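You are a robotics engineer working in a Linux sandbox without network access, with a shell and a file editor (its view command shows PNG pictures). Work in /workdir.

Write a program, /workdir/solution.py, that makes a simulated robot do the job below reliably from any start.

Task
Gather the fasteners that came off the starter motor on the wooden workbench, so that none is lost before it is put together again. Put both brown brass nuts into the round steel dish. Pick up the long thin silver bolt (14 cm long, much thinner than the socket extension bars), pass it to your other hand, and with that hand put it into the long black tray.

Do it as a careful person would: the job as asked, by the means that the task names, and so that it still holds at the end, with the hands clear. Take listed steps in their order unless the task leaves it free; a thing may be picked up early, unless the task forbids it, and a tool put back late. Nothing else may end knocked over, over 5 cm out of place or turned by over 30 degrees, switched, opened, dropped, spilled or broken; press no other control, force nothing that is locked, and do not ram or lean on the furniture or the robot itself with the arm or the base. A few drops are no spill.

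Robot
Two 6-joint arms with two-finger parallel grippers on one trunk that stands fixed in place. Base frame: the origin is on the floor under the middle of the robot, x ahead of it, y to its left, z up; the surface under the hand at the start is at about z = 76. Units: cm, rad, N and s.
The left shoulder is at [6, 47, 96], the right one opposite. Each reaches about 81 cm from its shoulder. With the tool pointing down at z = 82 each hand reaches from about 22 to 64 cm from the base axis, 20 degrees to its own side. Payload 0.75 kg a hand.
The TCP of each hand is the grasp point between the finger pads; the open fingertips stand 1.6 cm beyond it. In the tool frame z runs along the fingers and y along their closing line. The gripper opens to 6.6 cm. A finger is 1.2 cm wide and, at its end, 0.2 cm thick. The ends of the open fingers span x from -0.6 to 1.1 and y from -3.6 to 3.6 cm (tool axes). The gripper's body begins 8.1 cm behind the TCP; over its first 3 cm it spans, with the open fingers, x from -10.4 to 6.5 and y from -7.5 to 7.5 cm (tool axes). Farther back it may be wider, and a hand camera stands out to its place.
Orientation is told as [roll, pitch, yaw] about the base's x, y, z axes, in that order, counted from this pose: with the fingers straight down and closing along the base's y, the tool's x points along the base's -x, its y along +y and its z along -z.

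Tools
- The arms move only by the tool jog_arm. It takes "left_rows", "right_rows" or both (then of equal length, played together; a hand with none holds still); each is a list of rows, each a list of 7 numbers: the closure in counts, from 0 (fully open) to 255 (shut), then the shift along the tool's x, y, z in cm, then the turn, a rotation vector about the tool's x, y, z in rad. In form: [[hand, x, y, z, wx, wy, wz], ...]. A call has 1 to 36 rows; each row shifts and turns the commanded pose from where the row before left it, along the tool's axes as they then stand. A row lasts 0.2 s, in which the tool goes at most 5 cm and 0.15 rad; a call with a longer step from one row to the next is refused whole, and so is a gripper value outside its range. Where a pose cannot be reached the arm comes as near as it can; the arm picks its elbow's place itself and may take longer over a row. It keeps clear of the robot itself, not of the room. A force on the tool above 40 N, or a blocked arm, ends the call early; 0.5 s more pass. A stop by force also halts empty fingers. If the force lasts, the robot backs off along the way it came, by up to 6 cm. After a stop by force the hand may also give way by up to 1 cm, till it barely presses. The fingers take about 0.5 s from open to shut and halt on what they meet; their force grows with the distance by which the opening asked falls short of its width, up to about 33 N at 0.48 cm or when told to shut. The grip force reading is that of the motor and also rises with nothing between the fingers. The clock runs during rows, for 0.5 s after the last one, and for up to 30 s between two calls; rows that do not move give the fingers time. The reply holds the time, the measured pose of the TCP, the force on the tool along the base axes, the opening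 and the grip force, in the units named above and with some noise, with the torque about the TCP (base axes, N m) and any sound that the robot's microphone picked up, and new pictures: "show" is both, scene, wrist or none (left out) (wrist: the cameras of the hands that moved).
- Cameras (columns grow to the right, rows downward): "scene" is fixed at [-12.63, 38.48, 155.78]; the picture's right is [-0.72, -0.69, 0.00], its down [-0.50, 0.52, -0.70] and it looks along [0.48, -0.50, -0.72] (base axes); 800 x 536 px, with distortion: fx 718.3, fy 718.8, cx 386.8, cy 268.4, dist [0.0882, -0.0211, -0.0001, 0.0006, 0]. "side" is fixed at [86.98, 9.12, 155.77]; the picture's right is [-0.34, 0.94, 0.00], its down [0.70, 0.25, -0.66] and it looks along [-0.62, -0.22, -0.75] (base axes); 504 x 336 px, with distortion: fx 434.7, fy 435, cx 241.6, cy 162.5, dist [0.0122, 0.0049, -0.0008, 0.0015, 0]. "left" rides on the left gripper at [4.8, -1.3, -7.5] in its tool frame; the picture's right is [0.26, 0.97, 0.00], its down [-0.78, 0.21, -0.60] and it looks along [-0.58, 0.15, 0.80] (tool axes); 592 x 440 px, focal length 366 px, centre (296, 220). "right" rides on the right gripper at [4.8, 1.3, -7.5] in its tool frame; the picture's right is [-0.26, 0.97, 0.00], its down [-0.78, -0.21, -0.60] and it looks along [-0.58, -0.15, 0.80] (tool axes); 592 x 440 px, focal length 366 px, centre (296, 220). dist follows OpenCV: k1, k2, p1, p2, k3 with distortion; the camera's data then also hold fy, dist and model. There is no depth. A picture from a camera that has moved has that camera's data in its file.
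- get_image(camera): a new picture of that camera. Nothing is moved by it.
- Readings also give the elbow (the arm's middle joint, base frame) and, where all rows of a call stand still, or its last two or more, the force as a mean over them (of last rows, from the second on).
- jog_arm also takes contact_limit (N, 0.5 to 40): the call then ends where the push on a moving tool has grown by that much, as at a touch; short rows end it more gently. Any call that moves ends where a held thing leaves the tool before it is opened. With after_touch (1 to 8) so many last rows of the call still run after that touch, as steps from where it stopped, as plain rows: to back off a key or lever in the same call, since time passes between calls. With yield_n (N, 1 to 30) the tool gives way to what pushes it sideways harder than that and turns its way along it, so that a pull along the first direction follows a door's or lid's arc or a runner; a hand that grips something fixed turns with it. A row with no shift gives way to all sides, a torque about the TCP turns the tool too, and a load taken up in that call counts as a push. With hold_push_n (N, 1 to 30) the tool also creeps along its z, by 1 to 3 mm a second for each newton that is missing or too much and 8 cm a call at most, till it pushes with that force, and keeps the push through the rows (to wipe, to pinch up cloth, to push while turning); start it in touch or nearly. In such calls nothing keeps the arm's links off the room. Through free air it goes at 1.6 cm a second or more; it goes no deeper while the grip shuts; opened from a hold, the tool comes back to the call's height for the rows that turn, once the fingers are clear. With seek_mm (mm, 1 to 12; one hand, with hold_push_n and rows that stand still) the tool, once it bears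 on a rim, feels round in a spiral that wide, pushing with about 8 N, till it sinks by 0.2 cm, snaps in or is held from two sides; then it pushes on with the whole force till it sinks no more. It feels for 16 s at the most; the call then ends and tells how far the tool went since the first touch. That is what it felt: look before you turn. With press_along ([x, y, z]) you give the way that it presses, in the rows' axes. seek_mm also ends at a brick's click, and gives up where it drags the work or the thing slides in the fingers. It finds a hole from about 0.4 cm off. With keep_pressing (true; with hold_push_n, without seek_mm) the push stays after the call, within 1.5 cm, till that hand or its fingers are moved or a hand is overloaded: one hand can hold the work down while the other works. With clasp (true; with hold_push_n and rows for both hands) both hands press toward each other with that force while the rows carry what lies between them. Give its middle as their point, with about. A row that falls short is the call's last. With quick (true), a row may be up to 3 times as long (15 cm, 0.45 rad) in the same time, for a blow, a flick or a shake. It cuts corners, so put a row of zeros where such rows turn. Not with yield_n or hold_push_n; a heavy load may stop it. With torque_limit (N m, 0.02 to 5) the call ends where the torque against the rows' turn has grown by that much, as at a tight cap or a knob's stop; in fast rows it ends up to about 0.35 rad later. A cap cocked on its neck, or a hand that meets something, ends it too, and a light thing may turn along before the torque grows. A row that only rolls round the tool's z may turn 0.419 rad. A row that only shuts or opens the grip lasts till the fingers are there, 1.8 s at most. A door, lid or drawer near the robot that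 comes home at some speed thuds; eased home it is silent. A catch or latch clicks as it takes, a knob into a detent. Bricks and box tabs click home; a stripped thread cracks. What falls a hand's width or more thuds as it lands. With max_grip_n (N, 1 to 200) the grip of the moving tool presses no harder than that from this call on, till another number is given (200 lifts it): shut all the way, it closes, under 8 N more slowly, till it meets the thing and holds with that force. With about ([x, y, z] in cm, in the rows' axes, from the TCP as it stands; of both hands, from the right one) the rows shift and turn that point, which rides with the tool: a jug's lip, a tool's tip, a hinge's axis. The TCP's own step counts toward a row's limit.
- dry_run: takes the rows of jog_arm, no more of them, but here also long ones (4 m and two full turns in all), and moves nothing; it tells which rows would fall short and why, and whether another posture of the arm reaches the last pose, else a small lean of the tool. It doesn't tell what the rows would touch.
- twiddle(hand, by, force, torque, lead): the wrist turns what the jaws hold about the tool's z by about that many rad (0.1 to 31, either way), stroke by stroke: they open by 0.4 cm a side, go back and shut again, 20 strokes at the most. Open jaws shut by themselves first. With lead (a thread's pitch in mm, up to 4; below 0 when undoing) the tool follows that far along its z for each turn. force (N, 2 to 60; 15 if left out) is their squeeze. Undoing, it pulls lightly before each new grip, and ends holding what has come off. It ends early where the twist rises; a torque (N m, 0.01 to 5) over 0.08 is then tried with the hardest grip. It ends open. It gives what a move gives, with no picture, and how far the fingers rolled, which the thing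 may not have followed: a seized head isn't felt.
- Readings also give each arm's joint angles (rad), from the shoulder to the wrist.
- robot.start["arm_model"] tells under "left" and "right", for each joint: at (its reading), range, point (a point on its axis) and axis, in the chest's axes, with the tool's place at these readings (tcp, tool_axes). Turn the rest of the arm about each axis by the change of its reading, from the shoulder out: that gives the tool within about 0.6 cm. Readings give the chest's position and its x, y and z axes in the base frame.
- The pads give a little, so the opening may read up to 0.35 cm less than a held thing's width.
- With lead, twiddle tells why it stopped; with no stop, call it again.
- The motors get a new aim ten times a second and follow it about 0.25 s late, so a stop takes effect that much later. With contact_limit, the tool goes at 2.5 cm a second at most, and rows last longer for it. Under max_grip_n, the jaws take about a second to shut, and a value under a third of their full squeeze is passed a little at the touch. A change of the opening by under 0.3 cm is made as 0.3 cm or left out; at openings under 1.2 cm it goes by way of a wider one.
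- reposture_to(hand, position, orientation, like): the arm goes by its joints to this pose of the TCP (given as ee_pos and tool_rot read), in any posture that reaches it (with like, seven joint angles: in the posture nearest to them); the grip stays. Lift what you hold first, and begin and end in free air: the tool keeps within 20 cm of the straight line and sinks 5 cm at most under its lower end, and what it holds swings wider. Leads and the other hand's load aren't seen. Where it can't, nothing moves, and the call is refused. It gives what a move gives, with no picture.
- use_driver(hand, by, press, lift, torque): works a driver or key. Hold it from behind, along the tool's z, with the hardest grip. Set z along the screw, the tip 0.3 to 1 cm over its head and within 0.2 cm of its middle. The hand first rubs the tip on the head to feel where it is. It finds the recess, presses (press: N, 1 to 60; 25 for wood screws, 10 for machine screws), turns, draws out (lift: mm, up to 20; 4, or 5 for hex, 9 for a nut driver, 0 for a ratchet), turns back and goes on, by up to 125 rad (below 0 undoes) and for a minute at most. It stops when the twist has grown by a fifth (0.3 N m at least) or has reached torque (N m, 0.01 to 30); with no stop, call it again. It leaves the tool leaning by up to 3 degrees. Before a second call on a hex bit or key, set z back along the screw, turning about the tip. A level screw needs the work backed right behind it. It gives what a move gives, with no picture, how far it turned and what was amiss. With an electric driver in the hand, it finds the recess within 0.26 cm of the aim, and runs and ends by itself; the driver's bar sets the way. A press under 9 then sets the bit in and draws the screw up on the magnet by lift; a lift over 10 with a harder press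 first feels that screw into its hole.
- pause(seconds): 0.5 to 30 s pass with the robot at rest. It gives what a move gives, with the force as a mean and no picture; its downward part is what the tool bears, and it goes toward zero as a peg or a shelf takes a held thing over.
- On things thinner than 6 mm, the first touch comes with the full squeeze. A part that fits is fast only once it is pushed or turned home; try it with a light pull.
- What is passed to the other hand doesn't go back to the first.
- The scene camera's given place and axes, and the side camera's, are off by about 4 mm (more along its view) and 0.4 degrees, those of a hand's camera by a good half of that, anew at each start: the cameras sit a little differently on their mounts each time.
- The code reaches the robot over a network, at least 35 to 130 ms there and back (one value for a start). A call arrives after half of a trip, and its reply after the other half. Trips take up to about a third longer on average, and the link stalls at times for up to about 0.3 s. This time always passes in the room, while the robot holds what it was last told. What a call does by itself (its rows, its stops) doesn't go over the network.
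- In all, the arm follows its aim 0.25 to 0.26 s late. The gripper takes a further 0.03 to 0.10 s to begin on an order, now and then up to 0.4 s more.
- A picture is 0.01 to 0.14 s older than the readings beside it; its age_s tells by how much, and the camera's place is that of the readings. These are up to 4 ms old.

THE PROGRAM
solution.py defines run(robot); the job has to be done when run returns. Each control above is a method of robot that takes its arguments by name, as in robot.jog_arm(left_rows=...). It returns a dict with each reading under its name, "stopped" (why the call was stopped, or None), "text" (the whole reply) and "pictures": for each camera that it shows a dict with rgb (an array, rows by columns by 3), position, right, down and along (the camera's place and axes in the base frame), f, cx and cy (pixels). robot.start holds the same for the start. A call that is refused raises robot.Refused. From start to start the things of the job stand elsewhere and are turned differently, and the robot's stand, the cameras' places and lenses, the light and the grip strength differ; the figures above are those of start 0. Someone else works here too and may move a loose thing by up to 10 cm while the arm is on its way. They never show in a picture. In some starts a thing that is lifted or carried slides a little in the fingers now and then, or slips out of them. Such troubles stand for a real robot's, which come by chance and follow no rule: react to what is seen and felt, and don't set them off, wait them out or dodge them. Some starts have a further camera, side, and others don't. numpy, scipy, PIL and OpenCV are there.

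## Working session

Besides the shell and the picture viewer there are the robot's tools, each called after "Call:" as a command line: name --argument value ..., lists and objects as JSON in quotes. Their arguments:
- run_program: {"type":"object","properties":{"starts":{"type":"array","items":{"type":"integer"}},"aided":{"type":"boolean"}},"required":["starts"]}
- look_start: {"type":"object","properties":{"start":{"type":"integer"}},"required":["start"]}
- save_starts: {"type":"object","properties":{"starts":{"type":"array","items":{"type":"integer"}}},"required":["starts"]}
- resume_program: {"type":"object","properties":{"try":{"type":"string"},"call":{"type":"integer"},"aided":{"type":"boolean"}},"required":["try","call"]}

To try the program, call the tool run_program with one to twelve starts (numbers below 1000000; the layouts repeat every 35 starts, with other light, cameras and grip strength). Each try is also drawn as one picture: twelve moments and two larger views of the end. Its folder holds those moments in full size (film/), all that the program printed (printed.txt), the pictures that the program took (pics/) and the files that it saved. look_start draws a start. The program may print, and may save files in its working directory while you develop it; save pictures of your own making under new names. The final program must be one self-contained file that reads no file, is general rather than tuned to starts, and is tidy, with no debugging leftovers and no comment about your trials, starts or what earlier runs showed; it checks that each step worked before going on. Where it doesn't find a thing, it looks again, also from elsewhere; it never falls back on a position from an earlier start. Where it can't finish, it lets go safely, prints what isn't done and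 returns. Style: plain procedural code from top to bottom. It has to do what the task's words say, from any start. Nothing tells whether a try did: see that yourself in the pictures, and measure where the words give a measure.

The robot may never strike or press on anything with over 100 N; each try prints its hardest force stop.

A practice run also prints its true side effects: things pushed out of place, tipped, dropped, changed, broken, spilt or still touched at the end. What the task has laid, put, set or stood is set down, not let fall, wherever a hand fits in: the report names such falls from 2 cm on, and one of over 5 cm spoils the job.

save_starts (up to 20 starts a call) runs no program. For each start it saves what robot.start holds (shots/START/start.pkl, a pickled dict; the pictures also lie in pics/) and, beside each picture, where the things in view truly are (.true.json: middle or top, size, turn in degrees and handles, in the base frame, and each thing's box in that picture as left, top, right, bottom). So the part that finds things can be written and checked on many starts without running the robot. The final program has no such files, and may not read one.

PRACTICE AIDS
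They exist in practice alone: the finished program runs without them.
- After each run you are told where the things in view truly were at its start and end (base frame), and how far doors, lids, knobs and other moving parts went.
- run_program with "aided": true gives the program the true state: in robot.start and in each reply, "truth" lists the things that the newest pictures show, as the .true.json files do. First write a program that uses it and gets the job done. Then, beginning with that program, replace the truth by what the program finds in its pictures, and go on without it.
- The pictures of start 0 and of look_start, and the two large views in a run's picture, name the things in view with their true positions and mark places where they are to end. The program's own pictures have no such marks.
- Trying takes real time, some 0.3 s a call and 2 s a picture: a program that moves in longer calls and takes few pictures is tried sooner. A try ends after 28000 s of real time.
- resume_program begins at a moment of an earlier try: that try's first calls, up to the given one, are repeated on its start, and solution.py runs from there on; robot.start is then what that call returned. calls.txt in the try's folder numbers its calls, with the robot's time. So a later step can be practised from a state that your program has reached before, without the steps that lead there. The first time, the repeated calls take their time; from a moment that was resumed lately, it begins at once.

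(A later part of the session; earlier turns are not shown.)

```bash
cd /workdir && cat solution.py | head -520
```

```text
"""Put both brass nuts into the steel dish, then pass the long bolt from the left hand to the
right and lay it into the black tray. Units: cm and rad, in the robot's base frame."""
from itertools import combinations, product
from types import SimpleNamespace

import cv2
import numpy as np
from scipy import ndimage
from scipy.optimize import least_squares
from scipy.spatial.transform import Rotation

HANDS = ("left", "right")
SIDE = {"left": 1, "right": -1}
UP = np.array([0.0, 0.0, 1.0])
DOWN = np.diag([-1.0, 1.0, -1.0])    # tool axes with the fingers straight down

# The things of the job.
BENCH = 76.0
AREA = (21.0, 66.0, -66.0, 46.0)     # x and y bounds of the part of the bench that is searched
LYING_Z = BENCH + 0.3                # the middle of a nut or the bolt on the bench
WOOD_YELLOW = 0.38                   # how much yellower the bench is than steel or black
BOLT_LENGTH = 14.0
GRIPS = {"nut": (0.4, 1.8), "bolt": (0.06, 0.9)}    # the openings read with each in the fingers
CLUTTER_TOP = BENCH + 10.5           # anything else on the bench is taken to be as tall as the motor
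# A vessel's rim is a box of this half size with rounded corners, and its base is smaller by inset.
# skirt is how much of its outer wall shows: the dish's mirrors the bench. light maps brightness,
# against the bench's, to how well it suits the vessel.
DISH = dict(name="dish", half=np.array([7.4, 7.4]), corner=7.4, inset=1.9, skirt=0.0, rim=BENCH + 4.2,
            floor=BENCH + 1.4, yaws=np.zeros(1), light=([-1.4, -0.6], [0, 1]))
TRAY = dict(name="tray", half=np.array([12.5, 6.5]), corner=1.3, inset=1.0, skirt=5.6, rim=BENCH + 5.6,
            floor=BENCH + 0.4, yaws=np.arange(24) * np.pi / 24, light=([-0.3, 0.2], [1, 0]))

# The robot.
OPEN = 6.6
TIP = np.array([0.55, 0.0, 1.6])     # middle between the finger ends, in tool axes
REACH = 58.7                         # from shoulder to wrist, short of the stretched arm
EASY_REACH = 53.0                    # beyond it, the joints' friction tells more and more at the hand
NEAREST_X = 25.0                     # the finger ends keep this far ahead of the trunk
JOINT_LOW = np.array([-3.0, -1.5, 0.3, -2.9, 0.3, -2.9])
JOINT_HIGH = np.array([3.0, 1.36, 2.7, 2.9, 2.1, 2.9])
OFFSET_SPREAD = np.radians([2, 1, 1, 4, 2, 2])    # how far a joint's reading may be off


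class Trouble(Exception):
    """A step didn't work; the job looks round and tries it again."""


# ---------------------------------------------------------------- geometry

def turn(vector):
    return Rotation.from_rotvec(vector).as_matrix()


def turn_between(a, b):
    """Rotation vector, in the axes a, that takes the axes a to the axes b."""
    return Rotation.from_matrix(a.T @ b).as_rotvec()


def about_z(angle):
    c, s = np.cos(angle), np.sin(angle)
    return np.array([[c, -s, 0], [s, c, 0], [0, 0, 1]])


def about_y(angle):
    c, s = np.cos(angle), np.sin(angle)
    return np.array([[c, 0, s], [0, 1, 0], [-s, 0, c]])


def tool_axes(yaw, pitch=0, roll=0):
    """Fingers down, leaned forward by pitch and to the left by roll (in degrees), then turned by yaw."""
    return about_z(yaw) @ turn([np.radians(roll), 0, 0]) @ about_y(-np.radians(pitch)) @ DOWN


def unit(vector):
    return vector / np.linalg.norm(vector)


def heading(vector):
    return np.arctan2(vector[1], vector[0])


def level(angle):
    return np.array([np.cos(angle), np.sin(angle), 0.0])


def at_height(point, z):
    return np.array([point[0], point[1], z])


def gap(a, b):
    return np.hypot(a[0] - b[0], a[1] - b[1])


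def wrap(angle, period):
    return (angle + period / 2) % period - period / 2


def forward(arm, q):
    """TCP and tool axes for the joint angles q."""
    upper = about_z(q[0]) @ about_y(q[1])
    fore = upper @ about_y(q[2])
    axes = fore @ about_z(q[3]) @ about_y(q[4]) @ about_z(q[5])
    return arm.shoulder + np.c_[upper[:, 2], fore[:, 2], axes[:, 2]] @ arm.links, axes


def inverse(arm, tcp, axes):
    """Joint angles, elbow up, for a TCP and tool axes."""
    upper, fore, hand = arm.links
    wrist = tcp - hand * axes[:, 2] - arm.shoulder
    bend = np.arccos(np.clip((wrist @ wrist - upper**2 - fore**2) / (2 * upper * fore), -1, 1))
    lean = (np.arctan2(np.hypot(*wrist[:2]), wrist[2])
            - np.arctan2(fore * np.sin(bend), upper + fore * np.cos(bend)))
    rest = (about_z(heading(wrist)) @ about_y(lean + bend)).T @ axes
    return np.array([heading(wrist), lean, bend, np.arctan2(rest[1, 2], rest[0, 2]),
                     np.arccos(np.clip(rest[2, 2], -1, 1)), np.arctan2(rest[2, 1], -rest[2, 0])])


def stretch(arm, tip, axes):
    """Distance from the shoulder to the wrist with the finger ends at tip."""
    return np.linalg.norm(tip - axes @ TIP - arm.links[2] * axes[:, 2] - arm.shoulder)


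def reaches(arm, tip, axes, spare=0.0):
    if stretch(arm, tip, axes) > REACH - spare:
        return False
    q = inverse(arm, tip - axes @ TIP, axes)
    return bool(np.all(q > JOINT_LOW + spare / 20) and np.all(q < JOINT_HIGH - spare / 20))


# ---------------------------------------------------------------- moving the arms

def make_arm(robot, hand):
    """All that is kept about one arm. offsets turn read joint angles into true ones; command is
    the joint angles that the arm was last told, or None where they aren't known. A held bolt lies
    level with the hand at pitch, and its middle is ahead of the fingers by ahead."""
    start = robot.start
    model = start["arm_model"][hand]
    chain = np.array([model["point"][1], model["point"][3], model["point"][5], model["tcp"]])
    arm = SimpleNamespace(robot=robot, hand=hand, shoulder=start["chest position"] + chain[0],
                          links=np.linalg.norm(np.diff(chain, axis=0), axis=1),
                          offsets=np.zeros(6), command=None, closure=0, pitch=0, ahead=0.0,
                          black=None, bench_colour=None)
    take_readings(arm, start)
    tcp, axes = forward(arm, arm.joints)
    picture = start["pictures"][hand]
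    arm.camera_place = (picture["position"] - tcp) @ axes
    arm.camera_axes = np.array([picture["right"], picture["down"], picture["along"]]) @ axes
    return arm


def take_readings(arm, reply):
    axes = Rotation.from_euler("xyz", reply[arm.hand + "_tool_rot"]).as_matrix() @ DOWN
    arm.joints = inverse(arm, np.array(reply[arm.hand + "_ee_pos"]), axes)
    arm.opening = reply[arm.hand + "_gripper_width"]
    arm.reply = reply


def pose(arm):
    """Where the finger ends truly are, and the tool's true axes."""
    tcp, axes = forward(arm, arm.joints + arm.offsets)
    return tcp + axes @ TIP, axes


def play(arm, rows, **options):
    rows = [[int(arm.closure)] + [float(value) for value in row] for row in rows]
    for first in range(0, len(rows), 36):
        take_readings(arm, arm.robot.jog_arm(**{arm.hand + "_rows": rows[first:first + 36]}, **options))
        if arm.reply["stopped"]:
            arm.command = None
            raise Trouble(arm.reply["stopped"])


def renew_command(arm):
    """Tell the arm to be where it is."""
    try:
        take_readings(arm, arm.robot.reposture_to(
            hand=arm.hand, position=arm.reply[arm.hand + "_ee_pos"],
            orientation=arm.reply[arm.hand + "_tool_rot"], like=arm.reply[arm.hand + "_joint angles"]))
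    except arm.robot.Refused as refusal:
        print("Going on from the measured pose:", refusal)


def follow(arm, path):
    """Lead the command through a path of joint angles."""
    poses = [forward(arm, q) for q in [arm.command, *path]]
    rows = []
    for (tcp, axes), (next_tcp, next_axes) in zip(poses, poses[1:]):
        shift, spin = (next_tcp - tcp) @ axes, turn_between(axes, next_axes)
        count = int(max(np.linalg.norm(shift) / 4.8, np.linalg.norm(spin) / 0.14)) + 1
        rows += [np.r_[shift @ turn(spin * i / count), spin] / count for i in range(count)]
    arm.command = path[-1]
    play(arm, rows)


def joint_path(arm, goal, step):
    """From where the arm is to the joint angles goal: the TCP in a straight line, starting and
    ending gently, and the tool turning the way the joints allow."""
    first, last = forward(arm, arm.joints)[0], forward(arm, goal)[0]
    count = int(max(np.linalg.norm(last - first) / step, np.abs(goal - arm.joints).max() / 0.13)) + 1
    shares = np.r_[0.5, np.ones(count - 1), 0.5] if count > 1 else np.ones(1)
    return [inverse(arm, first + share * (last - first),
                    forward(arm, arm.joints + share * (goal - arm.joints))[1])
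            for share in np.cumsum(shares) / shares.sum()]


def with_friction(arm, path):
    """The commands for a path. Shoulder and elbow stay put until their command leads them by
    enough to beat their friction, which is greatest when the shoulder lifts an outstretched arm."""
    lead, commands = arm.command - arm.joints, []
    if len(path) > 4:
        lead = np.array([0, -0.012, -0.008, 0, 0, 0])
    for before, q in zip([arm.joints, *path], path):
        radius = arm.links[:2] @ np.sin([q[1], q[1] + q[2]])
        for joint, low, high in ((1, -0.0009 * radius, -0.004), (2, -0.016, 0.001)):
            if q[joint] > before[joint] + 0.002:
                lead[joint] = max(lead[joint], high)
            elif q[joint] < before[joint] - 0.002:
                lead[joint] = min(lead[joint], low)
        commands.append(q + lead)
    return commands


def move(arm, tip, axes, within=None):
    """Bring the finger ends to tip; with within, correct until they are that near."""
    if not reaches(arm, tip, axes, spare=-0.6):
        raise Trouble(f"the {arm.hand} hand can't reach {np.round(tip, 1)}")
    goal = inverse(arm, tip - axes @ TIP, axes) - arm.offsets
    step = 4.5 if arm.closure == 0 else 2.5
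    if arm.command is None:
        arm.command = arm.joints
        renew_command(arm)
    for _ in range(6 if within else 1):
        follow(arm, with_friction(arm, joint_path(arm, goal, step)))
        if within and np.linalg.norm((pose(arm)[0] - tip) * [1, 1, 0.5]) < within:
            break


def drawn_in(arm, tip, axes):
    """tip, moved toward the shoulder if the arm is too short for it."""
    inward = level(heading(arm.shoulder - tip))
    return next((tip + d * inward for d in np.arange(0, 12, 0.5) if reaches(arm, tip + d * inward, axes)), tip)


def rise(arm, height):
    here, axes = pose(arm)
    if here[2] < height - 1:
        move(arm, drawn_in(arm, at_height(here, height), axes), axes)


def travel(arm, tip, axes, height, within=None):
    """Go to tip by a way that crosses the bench at height or above."""
    rise(arm, height)
    if tip[2] < height - 1:
        move(arm, drawn_in(arm, at_height(tip, height), axes), axes)
    move(arm, tip, axes, within)


def set_opening(arm, opening):
    arm.closure = round(255 * (1 - opening / OPEN))
    play(arm, np.zeros((4, 6)))


def finger_foot(arm, axes):
    """From the middle of the finger ends to where they stand on a level surface."""
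    drop = 0.5 * abs(axes[2, 0]) + (arm.opening / 2 + 0.2) * abs(axes[2, 1])
    return at_height(-0.6 * axes[2, 0] * axes[:, 0], -drop)


def touch_down(arm, place, axes):
    """Let the hand creep down, steering the fingers onto place, until it rests lightly on something.
    Returns where the fingers then stand."""
    foot = finger_foot(arm, axes)
    move(arm, place - foot + 4.5 * UP, axes)
    arm.command, was_still = None, False
    for _ in range(30):
        before, read_axes = pose(arm)[0] + foot, forward(arm, arm.joints)[1]
        steering = at_height(place - before, 0) * 0.8 * (before[2] > place[2] + 0.8)
        play(arm, [np.r_[steering @ read_axes / 3, 0, 0, 0]] * 3,
             hold_push_n=2, press_along=(-UP @ read_axes).tolist())
        here = pose(arm)[0] + foot
        still = before[2] - here[2] < 0.1 and abs(here[2] - place[2]) < 1.7
        if still and was_still:
            return here
        was_still = still
    raise Trouble("the hand didn't come down on what was expected")


# ---------------------------------------------------------------- pictures

def yellowness(logs):
    return (logs[..., 0] + logs[..., 1]) / 2 - logs[..., 2]


def make_view(picture, arm):
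    """A hand camera's picture with its place, and each pixel's colour measured against the bench's:
    grey is 0 on the bench and 1 on steel or black, brown rises on brass, light is log brightness."""
    logs = np.log(cv2.GaussianBlur(np.float32(picture["rgb"]), (0, 0), 0.6) + 3)
    lens = np.array([[picture["f"], 0, picture["cx"]], [0, picture["f"], picture["cy"]], [0, 0, 1.0]])
    view = SimpleNamespace(lens=lens, size=logs.shape[:2], arm=arm, joints=arm.joints, opening=arm.opening)
    place_view(view)
    hide_fingers(view)
    if arm.black is None:
        # The fingers are black, so they show the camera's colour cast.
        covered = logs[view.valid == 0]
        arm.black = np.median(covered[covered[:, 1] <= np.median(covered[:, 1])], axis=0)
    wood = (yellowness(logs - arm.black) > WOOD_YELLOW / 2) & (logs[..., 1] > 3.7)
    if wood.mean() > 0.08 or arm.bench_colour is None:
        arm.bench_colour = np.median(logs[wood] if wood.any() else logs.reshape(-1, 3), axis=0)
    logs -= arm.bench_colour
    view.grey = -yellowness(logs) / WOOD_YELLOW
    view.brown = logs[..., 0] - logs[..., 1]
    view.light = logs.mean(axis=2)
    return view


def place_view(view):
    arm = view.arm
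    tcp, axes = forward(arm, view.joints + arm.offsets)
    view.origin, view.axes = tcp + axes @ arm.camera_place, arm.camera_axes @ axes.T


def finger_edges(hand, opening, side):
    """Corners of a finger's outline in tool axes, as the hand's camera sees it: the root and the
    end of its back edge, then the end and the root of its front edge."""
    y, root = side * opening / 2, -1.3 if side == SIDE[hand] else -0.4
    return np.array([[2.7, y, -4.2], [1.07, y, 1.45], [0.07, y, 1.45], [root, y, -4.6]])


def in_hand_camera(view, points, shift=0.0):
    """Pixels of points that are given in tool axes."""
    rays = (points - view.arm.camera_place - shift) @ view.arm.camera_axes.T @ view.lens.T
    return rays[..., :2] / rays[..., 2:]


def hide_fingers(view):
    covered = np.zeros(view.size, np.uint8)
    for side in (1, -1):
        _, back, front, root = in_hand_camera(view, finger_edges(view.arm.hand, view.opening, side))
        slope = 0.45 if side == SIDE[view.arm.hand] else -0.02
        corners = [back, front, front + 900 * unit(root - front), back + [side * 900, 900],
                   back + [side * 900, 900 * slope]]
        cv2.fillPoly(covered, [np.round(corners).astype(np.int32)], 1)
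    view.valid = np.float32(np.pad(cv2.dilate(covered, np.ones((9, 9)))[2:-2, 2:-2] == 0, 2))


def look(arm):
    play(arm, np.zeros((1, 6)), show="wrist")
    return make_view(arm.reply["pictures"][arm.hand], arm)


def project(view, points):
    rays = (points - view.origin) @ view.axes.T @ view.lens.T
    return np.where(rays[..., 2:] > 1, rays[..., :2] / np.maximum(rays[..., 2:], 1), -1e3)


def on_plane(view, pixel, z):
    direction = np.linalg.solve(view.lens, [pixel[0], pixel[1], 1]) @ view.axes
    return view.origin + direction * (z - view.origin[2]) / direction[2]


def sample(image, pixels):
    return ndimage.map_coordinates(image, [pixels[..., 1], pixels[..., 0]], order=1)


def sees(view, points):
    return sample(view.valid, project(view, np.atleast_2d(points))) > 0.99


def from_above(view, images, z, area, step):
    """The images as they lie on the level z; rows run along x and columns along y. The first one
    returned tells where the view shows that level, near enough and steeply enough to be of use."""
    xs, ys = np.arange(area[0], area[1], step), np.arange(area[2], area[3], step)
    corner = np.array([xs[0], ys[0], z]) - view.origin
    mapping = view.lens @ view.axes @ np.c_[[0, step, 0], [step, 0, 0], corner]
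    tops = [cv2.warpPerspective(np.float32(image), mapping, (len(ys), len(xs)),
                                flags=cv2.INTER_LINEAR | cv2.WARP_INVERSE_MAP)
            for image in [view.valid, *images]]
    dx, dy = xs[:, None] - view.origin[0], ys - view.origin[1]
    ahead = dx * view.axes[2, 0] + dy * view.axes[2, 1] + corner[2] * view.axes[2, 2] > 1
    tops[0] = np.float32((tops[0] > 0.99) & ahead & (np.hypot(dx, dy) < -2.4 * corner[2]))
    return tops


def cell_point(area, step, row, column, z):
    return np.array([area[0] + row * step, area[2] + column * step, z])


def around(point, reach):
    return point[0] - reach, point[0] + reach, point[1] - reach, point[1] + reach


def climb(score, start, steps):
    """Compass search for a maximum of score, with one set of step sizes after another."""
    best = np.array(start, float)
    for stage, sizes in enumerate(steps):
        value = score(best, stage)
        for _ in range(12):
            neighbours = [best + sign * step for step in np.diag(sizes) if step.any() for sign in (1, -1)]
            values = [score(neighbour, stage) for neighbour in neighbours]
            if max(values) <= value:
                break
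            best, value = neighbours[int(np.argmax(values))], max(values)
    return best


def fit_camera_mount(arm, views):
    """Shift the hand camera on its mount until the fingers' edges lie where the views show them."""
    ends = np.array([finger_edges(arm.hand, OPEN, side) for side in (1, -1)])
    ends[:, 0, 1] += [0.15, -1.0] if arm.hand == "left" else [1.0, -0.15]
    shares = np.linspace(0.1, 0.9, 12)[:, None]
    dark = np.min([np.clip(view.grey, 0, 1) * (view.light < -0.4) for view in views], axis=0)

    def contrast(shift, width):
        total = 0.0
        for side, corners in zip((1, -1), in_hand_camera(views[0], ends, shift)):
            for a, b in ((corners[1], corners[0]), (corners[2], corners[1]), (corners[3], corners[2])):
                if np.linalg.norm(b - a) > 150:
                    a, b = (a, a + 150 * unit(b - a)) if a[1] < b[1] else (b + 150 * unit(a - b), b)
                inward = side * unit(np.array([a[1] - b[1], b[0] - a[0]]))
                across = np.linspace(0.2, 1, 5)[:, None, None] * width * inward
                line = a + shares * (b - a)
                total += np.mean(sample(dark, line + across) - sample(dark, line - across))
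        return total - 0.3 * (shift @ shift)

    widths = (24, 10, 4, 2)
    arm.camera_place = arm.camera_place + climb(
        lambda shift, i: contrast(shift, widths[i]), np.zeros(3),
        [np.full(3, size) for size in (0.12, 0.06, 0.03, 0.015)])
    for view in views:
        place_view(view)
        hide_fingers(view)


# ---------------------------------------------------------------- finding the things

def circle(radius, z, count):
    angles = np.arange(count) * 2 * np.pi / count
    return np.c_[radius * np.cos(angles), radius * np.sin(angles), np.full(count, z)]


def vessel_shape(vessel):
    """Points that span a vessel's outline, from the middle of its base."""
    rim = circle(vessel.corner, vessel.rim - BENCH, 36)
    rim[:, :2] += np.sign(rim[:, :2].round(6)) * (vessel.half - vessel.corner)
    return np.r_[rim, rim * np.r_[1 - vessel.inset / vessel.half, 1] - vessel.skirt * UP]


def outside_rim(vessel, points, place=None, yaw=None):
    """How far outside a vessel's rim points lie, seen from above; negative inside."""
    place, yaw = (vessel.place, vessel.yaw) if place is None else (place, yaw)
    beyond = np.abs((points[..., :2] - place[:2]) @ about_z(yaw)[:2, :2]) - vessel.half + vessel.corner
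    return (np.linalg.norm(np.maximum(beyond, 0), axis=-1) + np.minimum(beyond.max(axis=-1), 0)
            - vessel.corner)


def outline_contrast(view, image, points, width):
    """For 80 places round the outline of a convex thing: by how much the image is higher just
    inside than just outside, and whether the view shows that place."""
    z = points[:, 2].max()
    rays = points - view.origin
    flat = view.origin + rays * (z - view.origin[2]) / rays[:, 2:]
    hull = flat[cv2.convexHull(np.float32(flat[:, :2]), returnPoints=False)[:, 0]]
    edges = np.roll(hull, -1, axis=0) - hull
    lengths = np.linalg.norm(edges, axis=1)
    way = (np.arange(80) + 0.5) / 80 * lengths.sum()
    index = np.searchsorted(np.cumsum(lengths), way)
    along = edges[index] / lengths[index, None]
    line = hull[index] + along * (way - np.cumsum(lengths)[index] + lengths[index])[:, None]
    across = np.array([0.2, 0.6, 1])[:, None, None] * width * np.cross(along, UP)
    inside, outside = project(view, line - across), project(view, line + across)
    seen = np.minimum(sample(view.valid, inside), sample(view.valid, outside)) > 0.99
    contrast = (sample(image, inside) - sample(image, outside)) * seen
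    return contrast.mean(axis=0), seen.mean(axis=0)


def fit_outline(views, images, shape, place, yaw, widths, turning):
    """Shift a shape over its level, and turn it, onto its outline in the views. Returns its place,
    its yaw, the mean contrast along the outline, and how much of an outline was seen in all."""
    def contrasts(values, width):
        points = shape @ about_z(values[2]).T + at_height(values, place[2])
        return np.array([outline_contrast(view, image, points, width)
                         for view, image in zip(views, images)]).transpose(1, 0, 2)

    best = climb(lambda values, i: contrasts(values, widths[i])[0].sum(), [place[0], place[1], yaw],
                 [np.array([1, 1, turning]) * width / 3 for width in widths])
    contrast, seen = contrasts(best, widths[1])
    return SimpleNamespace(place=at_height(best, place[2]), yaw=best[2], seen=seen.sum() / 80,
                           contrast=contrast.sum() / max(seen.sum(), 1))


def ring_mean(image, inner, outer, step):
    size = int(outer / step) + 1
    distance = np.hypot(*np.mgrid[-size:size + 1, -size:size + 1]) * step
    kernel = np.float32((distance >= inner) & (distance <= outer))
    return cv2.filter2D(image, -1, kernel / kernel.sum(), borderType=cv2.BORDER_CONSTANT)


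def find_nuts(view, area=AREA, z=LYING_Z, palest=0.4):
    """Small dark spots that are yellower and redder than the bench, the clearest first.
    palest is how grey one may look with steel round it."""
    step = 0.1
    valid, *tops = from_above(view, [np.clip(view.grey, -1.5, 1), view.brown, view.light], z, area, step)
    core, ring = ring_mean(valid, 0.25, 0.65, step), ring_mean(valid, 1.1, 1.6, step)
    grey, brown, light = [ring_mean(top * valid, 0.25, 0.65, step) / np.maximum(core, 0.01) for top in tops]
    grey_round, light_round = [ring_mean(top * valid, 1.1, 1.6, step) / np.maximum(ring, 0.01)
                               for top in tops[::2]]
    on_steel = np.clip(grey_round, 0, 1)
    score = np.min([(palest * on_steel - grey) / 0.8, (grey_round - grey) / 0.8, (brown + 0.03 * on_steel) / 0.12,
                    (light_round - light) / 0.6, (light_round + 1.3) / 0.6], axis=0) * (core > 0.9) * (ring > 0.3)
    spots, count = ndimage.label(score > 0.3)
    found = [(score[spots == i].max(), ndimage.center_of_mass(score, spots, i)) for i in range(1, count + 1)]
    return [cell_point(area, step, *cell, z) for best, cell in sorted(found, reverse=True) if best > 0.55]


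def fit_nut(view, place):
    """A nut's middle, and the heading of one of its corners, from a near view."""
    brass = np.clip(-view.grey, 0, 0.7) + np.clip(-view.light, 0, 0.9)
    shape = np.r_[circle(0.75, 0.27, 6), circle(0.75, -0.27, 6)]
    fits = [fit_outline([view], [brass], shape, place, yaw, (0.25, 0.1, 0.05), 1.5)
            for yaw in np.arange(3) * np.pi / 9]
```

```bash
cd /workdir && sed -n '520,1100p' solution.py | head -330
```

```text
            for yaw in np.arange(3) * np.pi / 9]
    return max(fits, key=lambda fit: fit.contrast)


def find_rods(view, image, area=AREA, z=LYING_Z):
    """Thin straight things that stand out in the image, the longest first. Of each: its two ends,
    the thicker one first, and for each end whether it is a true end or only the last part seen."""
    step = 0.1
    valid, top = from_above(view, [image], z, area, step)
    valid = np.pad(valid[8:-8, 8:-8], 8)
    top = cv2.GaussianBlur(np.where(valid > 0, top, 1), (0, 0), 0.7)
    wide = cv2.getStructuringElement(cv2.MORPH_ELLIPSE, (15, 15))
    ridge = cv2.morphologyEx(top, cv2.MORPH_TOPHAT, wide) * valid
    _, labels, boxes, _ = cv2.connectedComponentsWithStats(np.uint8(ridge > 0.4))
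    rods = []
    for i in np.flatnonzero(boxes[:, cv2.CC_STAT_AREA] > 60)[1:]:
        cells = np.argwhere(labels == i) * step + [area[0], area[2]]
        middle = cells.mean(axis=0)
        axes = np.linalg.svd(cells - middle, full_matrices=False)[2]
        along, across = axes @ (cells - middle).T
        if not (3 < np.ptp(along) < BOLT_LENGTH + 2.5 and across.std() < 0.25):
            continue
        if np.sum(along > along.max() - 1) > np.sum(along < along.min() + 1):
            along, axes = -along, -axes
        way = np.r_[axes[0], 0]
        ends = at_height(middle, z) + np.outer([along.min(), along.max()], way)
        beyond = [end + sign * np.linspace(0, 0.9, 4)[:, None] * way for end, sign in zip(ends, (-1, 1))]
        true = [bool(sees(view, points).all() and sample(image, project(view, points[2:])).max() < 0.45)
                for points in beyond]
        rods.append(SimpleNamespace(ends=ends, true=true, length=np.ptp(along)))
    return sorted(rods, key=lambda rod: -rod.length)


def find_bolt(view, area=AREA):
    """The longest piece of a thin rod that is steel, not black, or None."""
    for rod in find_rods(view, np.clip(view.grey, 0, 1), area):
        line = project(view, np.linspace(*rod.ends, 30))
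        if -1.45 < np.median(sample(view.light, line)) and (rod.length > BOLT_LENGTH - 2 or not all(rod.true)):
            return rod
    return None


def colourless(view):
    return np.interp(cv2.GaussianBlur(view.grey, (0, 0), 1), [0.1, 0.9, 1.4, 1.8], [0, 1, 1, 0])


def guess_vessel(vessel, views):
    """The place and yaw at which the vessel's shape best fills a colourless patch of the bench.
    Where the views leave that open, it is taken to be near where it was last seen."""
    step = 0.5
    tops = np.array([from_above(view, [colourless(view) * np.interp(view.light, *vessel.light)],
                                vessel.rim - vessel.skirt / 5, AREA, step) for view in views])
    evidence = (tops[:, 0] * (2 * tops[:, 1] - 1)).sum(axis=0) / np.maximum(tops[:, 0].sum(axis=0), 1)
    offsets = np.mgrid[-36:37, -36:37].transpose(1, 2, 0) * step
    cells = np.indices(evidence.shape).transpose(1, 2, 0) * step + [AREA[0], AREA[2]]
    scores = []
    for yaw in vessel.yaws:
        distance = outside_rim(vessel, offsets, np.zeros(2), yaw)
        inside, outside = distance < -0.7, (distance > 1.2) & (distance < 3.2)
        kernel = np.float32(inside / inside.sum() - outside / outside.sum())
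        score = cv2.filter2D(evidence, -1, kernel, borderType=cv2.BORDER_CONSTANT)
        if vessel.place is not None:
            score -= 0.003 * np.linalg.norm(cells - vessel.place[:2], axis=2)
            score -= 0.02 * abs(wrap(yaw - vessel.yaw, np.pi))
        scores.append(np.where(cells[..., 0] > NEAREST_X, score, -9))
    index, row, column = np.unravel_index(np.argmax(scores), np.shape(scores))
    return at_height(cells[row, column], BENCH), vessel.yaws[index]


def fit_vessel(vessel, views, place, yaw):
    return fit_outline(views, [colourless(view) for view in views], vessel_shape(vessel), place, yaw,
                       (3, 1.2, 0.5, 0.2), 0.1 * (len(vessel.yaws) > 1))


def calibrate(arms, dish, views):
    """Find the joint offsets with which the views of both hands agree on where things lie."""
    marks = []
    for view in views:
        bolt = find_bolt(view)
        points = [("nut", nut) for nut in find_nuts(view)]
        points += [("end", end) for end, true in zip(bolt.ends, bolt.true) if true] if bolt else []
        marks += [(kind, view, project(view, point), point[2]) for kind, point in points]

    def places(offsets, marks):
        for arm, values in zip(arms, offsets.reshape(2, 6)):
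            arm.offsets = values
        for view in views:
            place_view(view)
        return np.array([on_plane(view, pixel, z)[:2] for _, view, pixel, z in marks])

    def misses(offsets, marks, pairs, scale):
        at = places(offsets, marks)
        apart = at[pairs[:, 0]] - at[pairs[:, 1]]
        softened = apart / np.sqrt(1 + (apart**2).sum(axis=1, keepdims=True) / scale**2)
        return np.r_[softened.ravel() / 0.25, offsets / np.tile(OFFSET_SPREAD, 2)]

    offsets = np.zeros(12)
    for scales in ((4, 2, 1), (1, 0.5, 0.3)):
        near = guess_vessel(dish, views)
        fits = [(view, fit_vessel(dish, [view], *near)) for view in views]
        used = marks + [("dish", view, project(view, at_height(fit.place, dish.rim)), dish.rim)
                        for view, fit in fits if fit.contrast > 0.5 and fit.seen > 0.28]
        at = places(offsets, used)
        pairs = np.array([(i, j) for (i, a), (j, b) in combinations(enumerate(used), 2)
                          if a[0] == b[0] and a[1] is not b[1] and gap(at[i], at[j]) < 7])
        for scale in scales if len(pairs) else ():
            offsets = least_squares(misses, offsets, args=(used, pairs, scale), x_scale=0.02).x
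        places(offsets, used)


# ---------------------------------------------------------------- looking round

# Places of the finger ends, with yaw and pitch in degrees, from which each hand looks over the bench.
LOOKOUTS = {"left": [(27, 30, 101, 0, 0), (27, 14, 103, 0, -8), (27, 1, 99, 10, 0), (38, 27, 99, -65, 0)],
            "right": [(27, -42, 101, 0, 0), (27, -24, 103, 0, -8), (27, -4, 100, 0, 0), (29, 2, 95, 25, 8),
                      (36, -12, 97, 70, 5)]}
MORE_LOOKOUTS = {"left": [(44, 34, 98, -20, -15), (44, 16, 96, -20, -5), (40, 3, 95, -50, 10),
                          (34, 8, 99, 60, -5)],
                 "right": [(44, -52, 98, 10, -15), (46, -32, 98, 20, -15), (44, -14, 96, 20, -5),
                           (34, -16, 99, -60, -5)]}
CARRY_Z, TRAVEL_Z = BENCH + 7.5, BENCH + 13


def park(arm):
    tip = np.array([27, SIDE[arm.hand] * 42, BENCH + 25])
    if gap(pose(arm)[0], tip) > 3:
        travel(arm, tip, DOWN, TRAVEL_Z)
        arm.command = None


def look_round(job, lookouts):
    views = []
    park(job.arms[1])
    for arm in job.arms:
        for *tip, yaw, pitch in lookouts[arm.hand]:
            axes = tool_axes(np.radians(yaw), pitch)
            travel(arm, drawn_in(arm, np.array(tip, float), axes), axes, TRAVEL_Z)
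            views.append(look(arm))
        if arm is job.arms[0]:
            park(arm)
    return views


def nuts_in(dish, view):
    nuts = find_nuts(view, around(dish.place, 10), dish.floor + 0.3, palest=1)
    return [nut for nut in nuts if outside_rim(dish, nut) < -dish.inset]


def bolts_in(tray, view):
    """The bright rods on the tray's floor, clear of the gleaming edges round it."""
    return [rod for rod in find_rods(view, view.light, around(tray.place, 16), tray.floor + 0.3)
            if rod.length > 5 and outside_rim(tray, rod.ends.mean(axis=0)) < -2.7]


def look_into(job, vessel, things_in, count):
    """What lies in a vessel, seen between the open fingers of the nearer hand, from up to three
    places until count things are found."""
    arm, other = sorted(job.arms, key=lambda arm: gap(arm.shoulder, vessel.place))
    park(other)
    found = []
    for back, spin in ((8, 0), (4, 0.3), (6, -0.6)):
        yaw = wrap(vessel.yaw - 0.4, np.pi) + 0.4 + spin
        tip, axes = at_height(vessel.place - back * level(yaw), BENCH + 19), tool_axes(yaw, -6)
        tip[0] = max(tip[0], NEAREST_X + 1)
        travel(arm, drawn_in(arm, tip, axes), axes, TRAVEL_Z)
        found = max(found, things_in(vessel, look(arm)), key=len)
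        if len(found) >= count:
            break
    return found


def whole_bolt(rod, middle=None):
    """Both ends of the bolt, of which rod is a piece. Where that has no true end, the bolt is taken
    to lie as near middle as it can."""
    along = unit(rod.ends[1] - rod.ends[0])
    middles = [end + sign * along * BOLT_LENGTH / 2
               for end, sign, true in zip(rod.ends, (1, -1), rod.true) if true]
    if not middles:
        centre, slack = rod.ends.mean(axis=0), max(BOLT_LENGTH - rod.length, 0) / 2
        shift = 0 if middle is None else np.clip(along @ (middle - centre), -slack, slack)
        middles = [centre + shift * along]
    return np.mean(middles, axis=0) + np.outer([-1, 1], along) * BOLT_LENGTH / 2


def vessels_found(job):
    return [vessel for vessel in (job.dish, job.tray) if vessel.place is not None]


def take_stock(job, views):
    """Find the vessels, what lies loose on the bench and what stands in the way."""
    for vessel in (job.dish, job.tray):
        fit = fit_vessel(vessel, views, *guess_vessel(vessel, views))
        vessel.place, vessel.yaw = (fit.place, fit.yaw) if fit.contrast > 0.3 and fit.seen > 0.4 else (None, 0)

    sightings = [nut for view in views for nut in find_nuts(view)
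                 if all(outside_rim(vessel, on_plane(view, project(view, nut), vessel.rim)) > 0
                        for vessel in vessels_found(job))]
    job.nuts = []
    while sightings and len(job.nuts) < 2:
        groups = [[other for other in sightings if gap(nut, other) < 1] for nut in sightings]
        job.nuts.append(np.median(max(groups[::-1], key=len), axis=0))
        sightings = [nut for nut in sightings if gap(nut, job.nuts[-1]) >= 1]

    rods = [rod for rod in map(find_bolt, views) if rod and rod.length > 6]
    job.bolt = whole_bolt(max(rods, key=lambda rod: rod.length + 3 * sum(rod.true))) if rods else None

    tops = np.array([from_above(view, [view.grey > 0.5], BENCH + 5, AREA, 0.5) for view in views])
    cells = np.indices(tops.shape[2:]).transpose(1, 2, 0) * 0.5 + [AREA[0], AREA[2]]
    free = np.any(tops[:, 0] * (1 - tops[:, 1]) > 0.5, axis=0) | (cells[..., 0] < 45)
    for vessel in vessels_found(job):
        free |= outside_rim(vessel, cells) < 4
    job.clutter = ndimage.binary_opening(~free, iterations=2)


def survey(job):
    """Look over the whole bench and into the vessels, and again from elsewhere if a thing is missing."""
    views = []
    for lookouts in (LOOKOUTS, MORE_LOOKOUTS):
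        views += look_round(job, lookouts)
        if not job.calibrated:
            for arm in job.arms:
                fit_camera_mount(arm, [view for view in views if view.arm is arm])
            calibrate(job.arms, job.dish, views)
            job.calibrated = True
        take_stock(job, views)
        job.nuts_done, job.bolt_done = [], False
        if job.dish.place is not None and len(job.nuts) < 2:
            job.nuts_done = look_into(job, job.dish, nuts_in, 2 - len(job.nuts))
        if job.tray.place is not None and job.bolt is None:
            job.bolt_done = bool(look_into(job, job.tray, bolts_in, 1))
        if (job.dish.place is not None and job.tray.place is not None
                and len(job.nuts) + len(job.nuts_done) >= 2 and (job.bolt_done or job.bolt is not None)):
            break


def find_again(job, arm, vessel, axes, height, offsets):
    """Make sure where a vessel stands now. Past shut fingers the camera sees only a strip of the
    bench, so if the first strip doesn't show the rim in its place, the hand scans strip by strip."""
    ahead = level(heading(-axes[:, 0]))
    sight = axes @ unit(np.array([-0.25, 0, 1]))
    camera = axes @ (arm.camera_place - TIP)
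    strip = camera + sight * (vessel.rim - height - camera[2]) / sight[2]
    for _ in range(3):
        views = []
        for offset in offsets:
            tip = drawn_in(arm, at_height(vessel.place + offset * ahead - strip, height), axes)
            if tip[0] < NEAREST_X or clash(job, tip, axes, 1) > 0:
                continue
            move(arm, tip, axes)
            views.append(look(arm))
            if len(views) == 1:
                fit = fit_vessel(vessel, views, vessel.place, vessel.yaw)
                if fit.contrast > 0.6 and fit.seen > 0.1 and gap(fit.place, vessel.place) < 1.5:
                    vessel.place = fit.place
                    return
        if not views:
            break
        fit = fit_vessel(vessel, views, *guess_vessel(vessel, views))
        shift, vessel.place, vessel.yaw = gap(fit.place, vessel.place), fit.place, fit.yaw
        if shift < 3 and fit.contrast > 0.35:
            return
    raise Trouble(f"the {vessel.name} isn't where it was")


# ---------------------------------------------------------------- choosing how to hold the hand

def gripper_points(opening):
    """Points on the fingers and under the gripper's body, in tool axes from the finger ends."""
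    points = [(x, y, -8.1) for x in np.linspace(-10.4, 6.5, 9) for y in np.linspace(-7.5, 7.5, 9)]
    for depth in np.linspace(0, 9.7, 14):
        points += [(x, side * (opening / 2 + 0.2 + share * 0.35 * depth), 1.6 - depth)
                   for x in np.linspace(-0.2 * depth, 1.1 + 0.28 * depth, 3)
                   for side in (1, -1) for share in (0, 1)]
    return np.array(points) - TIP


def obstacle_tops(job, points, taken=None):
    """The height of what stands at points, with a margin, but for the thing that lies at taken."""
    rows, columns = np.round((points[:, :2] - [AREA[0], AREA[2]]) / 0.5).astype(int).T
    tops = job.clutter[np.clip(rows, 0, len(job.clutter) - 1),
                       np.clip(columns, 0, job.clutter.shape[1] - 1)] * CLUTTER_TOP
    for vessel in vessels_found(job):
        distance = outside_rim(vessel, points)
        wall = np.interp(distance, [-vessel.inset - 1, -0.8], [vessel.floor, vessel.rim + 0.5])
        tops = np.maximum(tops, wall * (distance > -vessel.inset - 1) * (distance < 0.5))
    things = [nut[None] for nut in job.nuts + job.nuts_done]
    things += [] if job.bolt is None else [np.linspace(*job.bolt, 29)]
    for thing in things:
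        if taken is None or np.linalg.norm(thing - taken, axis=1).min() > 0.5:
            near = np.linalg.norm(points[:, None, :2] - thing[:, :2], axis=2).min(axis=1) < 1.1
            tops = np.maximum(tops, near * (thing[0, 2] + 0.8))
    return tops


def clash(job, tip, axes, opening):
    """How deep the gripper would be in other things, summed over its points."""
    points = tip + gripper_points(opening) @ axes.T
    return np.clip(obstacle_tops(job, points, tip + 0.3 * UP) - points[:, 2], 0, 1.5).sum()


def plan_hand(job, arm, tips, yaws, opening, rolls=(0,), pitches=range(0, 41, 5)):
    """The best of the tips and ways to hold the hand there: clear of other things, within reach,
    and as upright as can be. Its cost is infinite if there is none."""
    best = SimpleNamespace(cost=np.inf)
    for pitch, roll, yaw, tip in product(pitches, rolls, yaws, tips):
        cost = (pitch / 15)**2 + (roll / 8)**2 + wrap(yaw - heading(tip - arm.shoulder) / 2, 2 * np.pi)**2
        axes = tool_axes(yaw, pitch, roll)
        if cost < best.cost and tip[0] > NEAREST_X - 1 and reaches(arm, tip, axes, spare=0.7):
            cost += (max(stretch(arm, tip, axes) - EASY_REACH, 0) / 2)**2 + 2 * clash(job, tip, axes, opening)
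            if cost < best.cost:
                best = SimpleNamespace(cost=cost, tip=tip, axes=axes, yaw=yaw, pitch=pitch)
    return best


def any_yaw():
    return np.radians(np.arange(-120, 121, 15))


def dish_spots(job):
    """Places on the dish's floor that are clear of a nut that is already there."""
    spots = job.dish.place + np.r_[circle(1.6, 0, 6), circle(3.0, 0, 12)] + (job.dish.floor - BENCH) * UP
    return [spot for spot in spots if all(gap(spot, nut) > 2.9 for nut in job.nuts_done)]


def bench_spots(job, arm, yaw=0.0, length=0.0):
    """Places on the bench where the arm could easily pick up a thing that lies along yaw."""
    spots = [np.array([x, y, BENCH]) for x in range(29, 50, 3) for y in range(-54, 37, 3)]
    line = np.outer(np.linspace(-0.5, 0.5, 9), length * level(yaw))
    room = np.concatenate([line + offset for radius in range(5) for offset in circle(radius, 0, 16)])
    return [spot for spot in spots if reaches(arm, spot, tool_axes(yaw, 15), spare=3)
```

```bash
cd /workdir && sed -n '850,1200p' solution.py
```

```text
            and min(spot[0] + line[:, 0]) > NEAREST_X + 3 and not obstacle_tops(job, spot + room).any()]


# ---------------------------------------------------------------- the steps of the job

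ATTEMPTS = 12


def is_loaded(arm):
    return arm.closure == 255 and arm.opening > GRIPS["bolt"][0]


def check_hold(arm, name):
    if not GRIPS[name][0] < arm.opening < GRIPS[name][1]:
        raise Trouble(f"the {name} isn't in the {arm.hand} hand")


def let_go(arm, place, axes, height):
    """Carry what the hand holds to place, set it down, draw back along the fingers and look at it."""
    travel(arm, place + 4.5 * UP, axes, height)
    if not is_loaded(arm):
        raise Trouble(f"the {arm.hand} hand has lost what it held")
    touch_down(arm, place, axes)
    set_opening(arm, arm.opening + 1.3)
    move(arm, drawn_in(arm, place - 11 * axes[:, 2], axes), axes)
    set_opening(arm, OPEN)
    return look(arm)


def hover(arm, plan, back):
    """Look at the place of a grip from back along the fingers."""
    travel(arm, plan.tip - back * plan.axes[:, 2], plan.axes, TRAVEL_Z)
    return look(arm)


def nearest_nut(nuts, place, within):
    if not any(gap(nut, place) < within for nut in nuts):
        raise Trouble("the nut isn't seen where it should be")
    return min(nuts, key=lambda nut: gap(nut, place))


def see_nut(view, place, within):
    return fit_nut(view, nearest_nut(find_nuts(view, around(place, 6), place[2]), place, within))


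def pick_nut(job, arm, index, plan):
    opening = 3.0
    nut = see_nut(hover(arm, plan, 8), job.nuts[index], 2.5)
    job.nuts[index] = nut.place
    tips = [nut.place - 0.3 * UP]
    across_flats = plan_hand(job, arm, tips, nut.yaw + np.arange(-3, 3) * np.pi / 3, opening)
    plan = plan_hand(job, arm, tips, any_yaw(), opening)
    plan = across_flats if across_flats.cost < plan.cost + 3 else plan
    if plan.cost == np.inf:
        raise Trouble("the nut is out of reach")
    set_opening(arm, opening)
    travel(arm, plan.tip + 5 * UP, plan.axes, CARRY_Z)
    place = plan.tip
    for _ in range(3):
        foot = touch_down(arm, place, plan.axes)
        place = see_nut(look(arm), foot + 0.3 * UP, 1.8).place - 0.3 * UP
        if np.all(np.abs((place - foot) @ about_z(plan.yaw))[:2] < [0.35, 0.55]):
            break
    set_opening(arm, 0)
    check_hold(arm, "nut")
    arm.pitch, arm.ahead = 0, 0.0
    del job.nuts[index]
    rise(arm, CARRY_Z)
    check_hold(arm, "nut")


def put_nut(job):
    """Take the nut that is easiest to take to the dish. One that no hand can bring all the way
    is set down where the other hand reaches it."""
    opening = 2.6
    places = [plan_hand(job, arm, dish_spots(job), any_yaw(), opening) for arm in job.arms]
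    choices = [(plan_hand(job, arm, [nut - 0.3 * UP], any_yaw(), 3.0), place, arm, index)
               for arm, place in zip(job.arms, places) for index, nut in enumerate(job.nuts)]
    pick, place, arm, index = min(choices, key=lambda choice: choice[0].cost + min(choice[1].cost, 20))
    if pick.cost == np.inf or min(plan.cost for plan in places) == np.inf:
        raise Trouble("a nut or the dish is out of reach")
    other = job.arms[arm is job.arms[0]]
    park(other)
    pick_nut(job, arm, index, pick)
    if place.cost < 20:
        find_again(job, arm, job.dish, place.axes, CARRY_Z, (-4.5, 0, 4.5))
        place = plan_hand(job, arm, dish_spots(job), any_yaw(), opening)
    into_dish = place.cost < 20
    if not into_dish:
        spots = bench_spots(job, other, heading(job.dish.place - other.shoulder))
        place = plan_hand(job, arm, spots, any_yaw(), opening)
        if place.cost == np.inf:
            raise Trouble("there is no place that both hands reach")
    view = let_go(arm, place.tip, place.axes, CARRY_Z)
    if into_dish:
        job.nuts_done.append(nearest_nut(nuts_in(job.dish, view), place.tip, 2.0))
    else:
        job.nuts.append(see_nut(view, place.tip + 0.3 * UP, 2.0).place)


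def plan_bolt_grip(job, arm, shifts):
    """The best grip at one of the shifts from the bolt's middle or, if they are awkward, near an end."""
    middle, along = job.bolt.mean(axis=0), unit(job.bolt[1] - job.bolt[0])
    plan, near_end = [plan_hand(job, arm, [middle + shift * along - 0.3 * UP for shift in choice],
                                [heading(along), heading(-along)], 2.0, rolls=(0, -8, 8, -16, 16, -24, 24))
                      for choice in (shifts, (-5.5, 5.5))]
    plan = plan if plan.cost < near_end.cost + 4 else near_end
    if plan.cost == np.inf:
        raise Trouble("the bolt is out of reach")
    return plan


def see_bolt(job, view):
    """Correct the bolt's place from a near view. Returns whether the view shows it."""
    middle = job.bolt.mean(axis=0)
    rod = find_bolt(view, around(middle, 12))
    if rod is not None:
        job.bolt = whole_bolt(rod, middle)
    if gap(job.bolt.mean(axis=0), middle) > 2.5:
        raise Trouble("the bolt has been moved")
    return rod is not None


def pick_bolt(job, arm, shifts):
    if not see_bolt(job, hover(arm, plan_bolt_grip(job, arm, shifts), 8)):
        raise Trouble("the bolt isn't seen where it should be")
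    plan = plan_bolt_grip(job, arm, shifts)
    set_opening(arm, 2.0)
    travel(arm, plan.tip + 5 * UP, plan.axes, CARRY_Z)
    foot = touch_down(arm, plan.tip, plan.axes)
    see_bolt(job, look(arm))
    # Under a hand that leans sideways, the lower finger rises as it shuts; the hand is to follow it down.
    play(arm, [np.r_[-abs(plan.axes[2, 1]) * UP @ plan.axes, 0, 0, 0]])
    set_opening(arm, 0)
    arm.pitch, arm.ahead = plan.pitch, (job.bolt.mean(axis=0) - foot) @ level(plan.yaw)
    check_hold(arm, "bolt")
    job.bolt = None
    rise(arm, CARRY_Z + 1)
    check_hold(arm, "bolt")


def see_held_bolt(arm, near, axes):
    """A point on the bolt in the other hand, its direction, and those of its ends that show.
    Two views each give a plane through it."""
    planes, ends = [], []
    for aside in (1.7, -1.7):
        travel(arm, near + axes @ [0, aside, -5], axes, TRAVEL_Z + 4)
        view = look(arm)
        rods = find_rods(view, np.clip(view.grey, 0, 1), around(near, 17), near[2])
        if not rods:
            raise Trouble("the bolt isn't seen in the other hand")
        normal = unit(np.cross(*(rods[0].ends - view.origin)))
        planes.append((normal, view.origin))
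        ends += [end for rod in rods for end, true in zip(rod.ends, rod.true)
                 if true and abs(normal @ (end - view.origin)) < 0.5]
    along = unit(np.cross(planes[0][0], planes[1][0]))
    planes.append((along, near))
    point = np.linalg.solve([normal for normal, _ in planes], [normal @ on for normal, on in planes])
    return point, along * np.sign(along[0]), ends


def pass_bolt(job):
    """Hold the bolt out level over clear bench, and take it with the right hand near its middle."""
    left, right = job.arms
    if left.pitch > 20:
        raise Trouble("the hand leans too far to pass the bolt; it has to be taken from nearer")
    clear = max(vessel.place[1] + vessel.half[0] for vessel in vessels_found(job)) + 6
    middle = np.array([37, np.clip(clear, 0, 15), BENCH + 9])
    move(left, middle - [left.ahead, 0, 0], tool_axes(0, left.pitch, -65))
    check_hold(left, "bolt")
    held = pose(left)[0]
    spacing = np.sign(left.ahead) * 4.8
    axes = tool_axes(0, 0, 40)
    point, along, ends = see_held_bolt(right, held + [spacing, 0, 0], axes)
    point += along * ((held - point) @ along + spacing)
    if ends:
        reaches_out = (np.array(ends) - held) @ along
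        left.ahead = np.median(reaches_out - np.sign(reaches_out) * BOLT_LENGTH / 2)
    right.pitch, right.ahead = 0, left.ahead - spacing
    if np.linalg.norm(point - spacing * along - held) > 2.5 or along[0] < 0.8 or abs(right.ahead) > 3.5:
        raise Trouble("the bolt doesn't stand as it was taken")
    axes = turn(np.cross([1, 0, 0], along)) @ axes
    set_opening(right, 4.0)
    move(right, point - 2 * axes[:, 2], axes, within=0.3)
    move(right, point + 0.8 * axes[:, 2], axes, within=0.2)
    set_opening(right, 0)
    check_hold(right, "bolt")
    finish_pass(job)


def finish_pass(job):
    left = job.arms[0]
    job.passed = True
    set_opening(left, 3.0)
    tip, axes = pose(left)
    move(left, tip - 7 * axes[:, 2], axes)
    park(left)
    set_opening(left, OPEN)


def put_bolt(job):
    """Only the right hand touches the bolt once it has been passed."""
    (left, right), tray, height = job.arms, job.tray, BENCH + 12
    park(left if job.passed else right)
    if job.passed:
        pick_bolt(job, right, (0, -2, 2, -4, 4))
    else:
        pick_bolt(job, left, (-4, 4))
        pass_bolt(job)
    if right.pitch > 15:
        raise Trouble("the hand leans too far to enter the tray; the bolt has to be taken from nearer")
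    rise(right, height)
    check_hold(right, "bolt")
    yaw = wrap(tray.yaw - 0.3, np.pi) + 0.3
    find_again(job, right, tray, tool_axes(yaw, right.pitch), height, (11.5, 16, 6, 1, -4, -9))
    yaw += wrap(tray.yaw - yaw, np.pi)
    place = at_height(tray.place - right.ahead * level(yaw), tray.floor)
    view = let_go(right, place, tool_axes(yaw, right.pitch), height - 2)
    job.bolt_done = bool(bolts_in(tray, view) or look_into(job, tray, bolts_in, 1))


def empty_hand(job, arm):
    """Set down on clear bench whatever the hand still holds, and take it out of the way, open."""
    if is_loaded(arm):
        length = BOLT_LENGTH if arm.opening < GRIPS["nut"][0] else 0
        plans = []
        for yaw in np.radians([0, 30, -30, 60, -60, 90]):
            tips = [spot - arm.ahead * level(yaw) for spot in bench_spots(job, arm, yaw, length)]
            plans.append(plan_hand(job, arm, tips, [yaw], 2.0, pitches=[arm.pitch]))
        plan = min(plans, key=lambda plan: plan.cost)
        if plan.cost == np.inf:
            plan.tip, plan.axes = at_height(pose(arm)[0], BENCH), tool_axes(0, arm.pitch)
        let_go(arm, plan.tip, plan.axes, BENCH + 10)
    rise(arm, TRAVEL_Z)
    set_opening(arm, OPEN)
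    park(arm)


def empty_hands(job):
    for arm in job.arms:
        play(arm, np.zeros((2, 6)))
    if all(map(is_loaded, job.arms)):
        finish_pass(job)
    for arm in sorted(job.arms, key=is_loaded):
        empty_hand(job, arm)


def work(job, nuts_given_up):
    """Do what the survey has left to do, and look that the nuts are still in the dish."""
    for _ in range(4):
        if job.nuts and len(job.nuts_done) < 2 and job.dish.place is not None:
            put_nut(job)
    if job.bolt is not None and job.tray.place is not None and (len(job.nuts_done) >= 2 or nuts_given_up):
        put_bolt(job)
    if job.dish.place is not None:
        job.nuts_done = look_into(job, job.dish, nuts_in, 2)


def is_done(job):
    return len(job.nuts_done) >= 2 and job.bolt_done


def run(robot):
    job = SimpleNamespace(arms=[make_arm(robot, hand) for hand in HANDS], calibrated=False, passed=False,
                          dish=SimpleNamespace(**DISH, place=None, yaw=0.0),
                          tray=SimpleNamespace(**TRAY, place=None, yaw=0.0),
                          nuts=[], nuts_done=[], bolt=None, bolt_done=False)
    for attempt in range(ATTEMPTS):
        try:
            if attempt:
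                empty_hands(job)
            survey(job)
            if not is_done(job):
                work(job, nuts_given_up=attempt >= ATTEMPTS - 3)
            if is_done(job):
                break
        except (Trouble, robot.Refused) as trouble:
            print("Starting over:", trouble)
    for _ in range(3):
        try:
            empty_hands(job)
            break
        except (Trouble, robot.Refused) as trouble:
            print("While clearing the hands:", trouble)
    if len(job.nuts_done) < 2:
        print(f"Not done: only {len(job.nuts_done)} of the 2 nuts seen in the dish.")
    if not job.bolt_done:
        print("Not done: the bolt wasn't seen in the tray.")
    if is_done(job):
        print("Done: both nuts are in the dish and the bolt is in the tray.")
```

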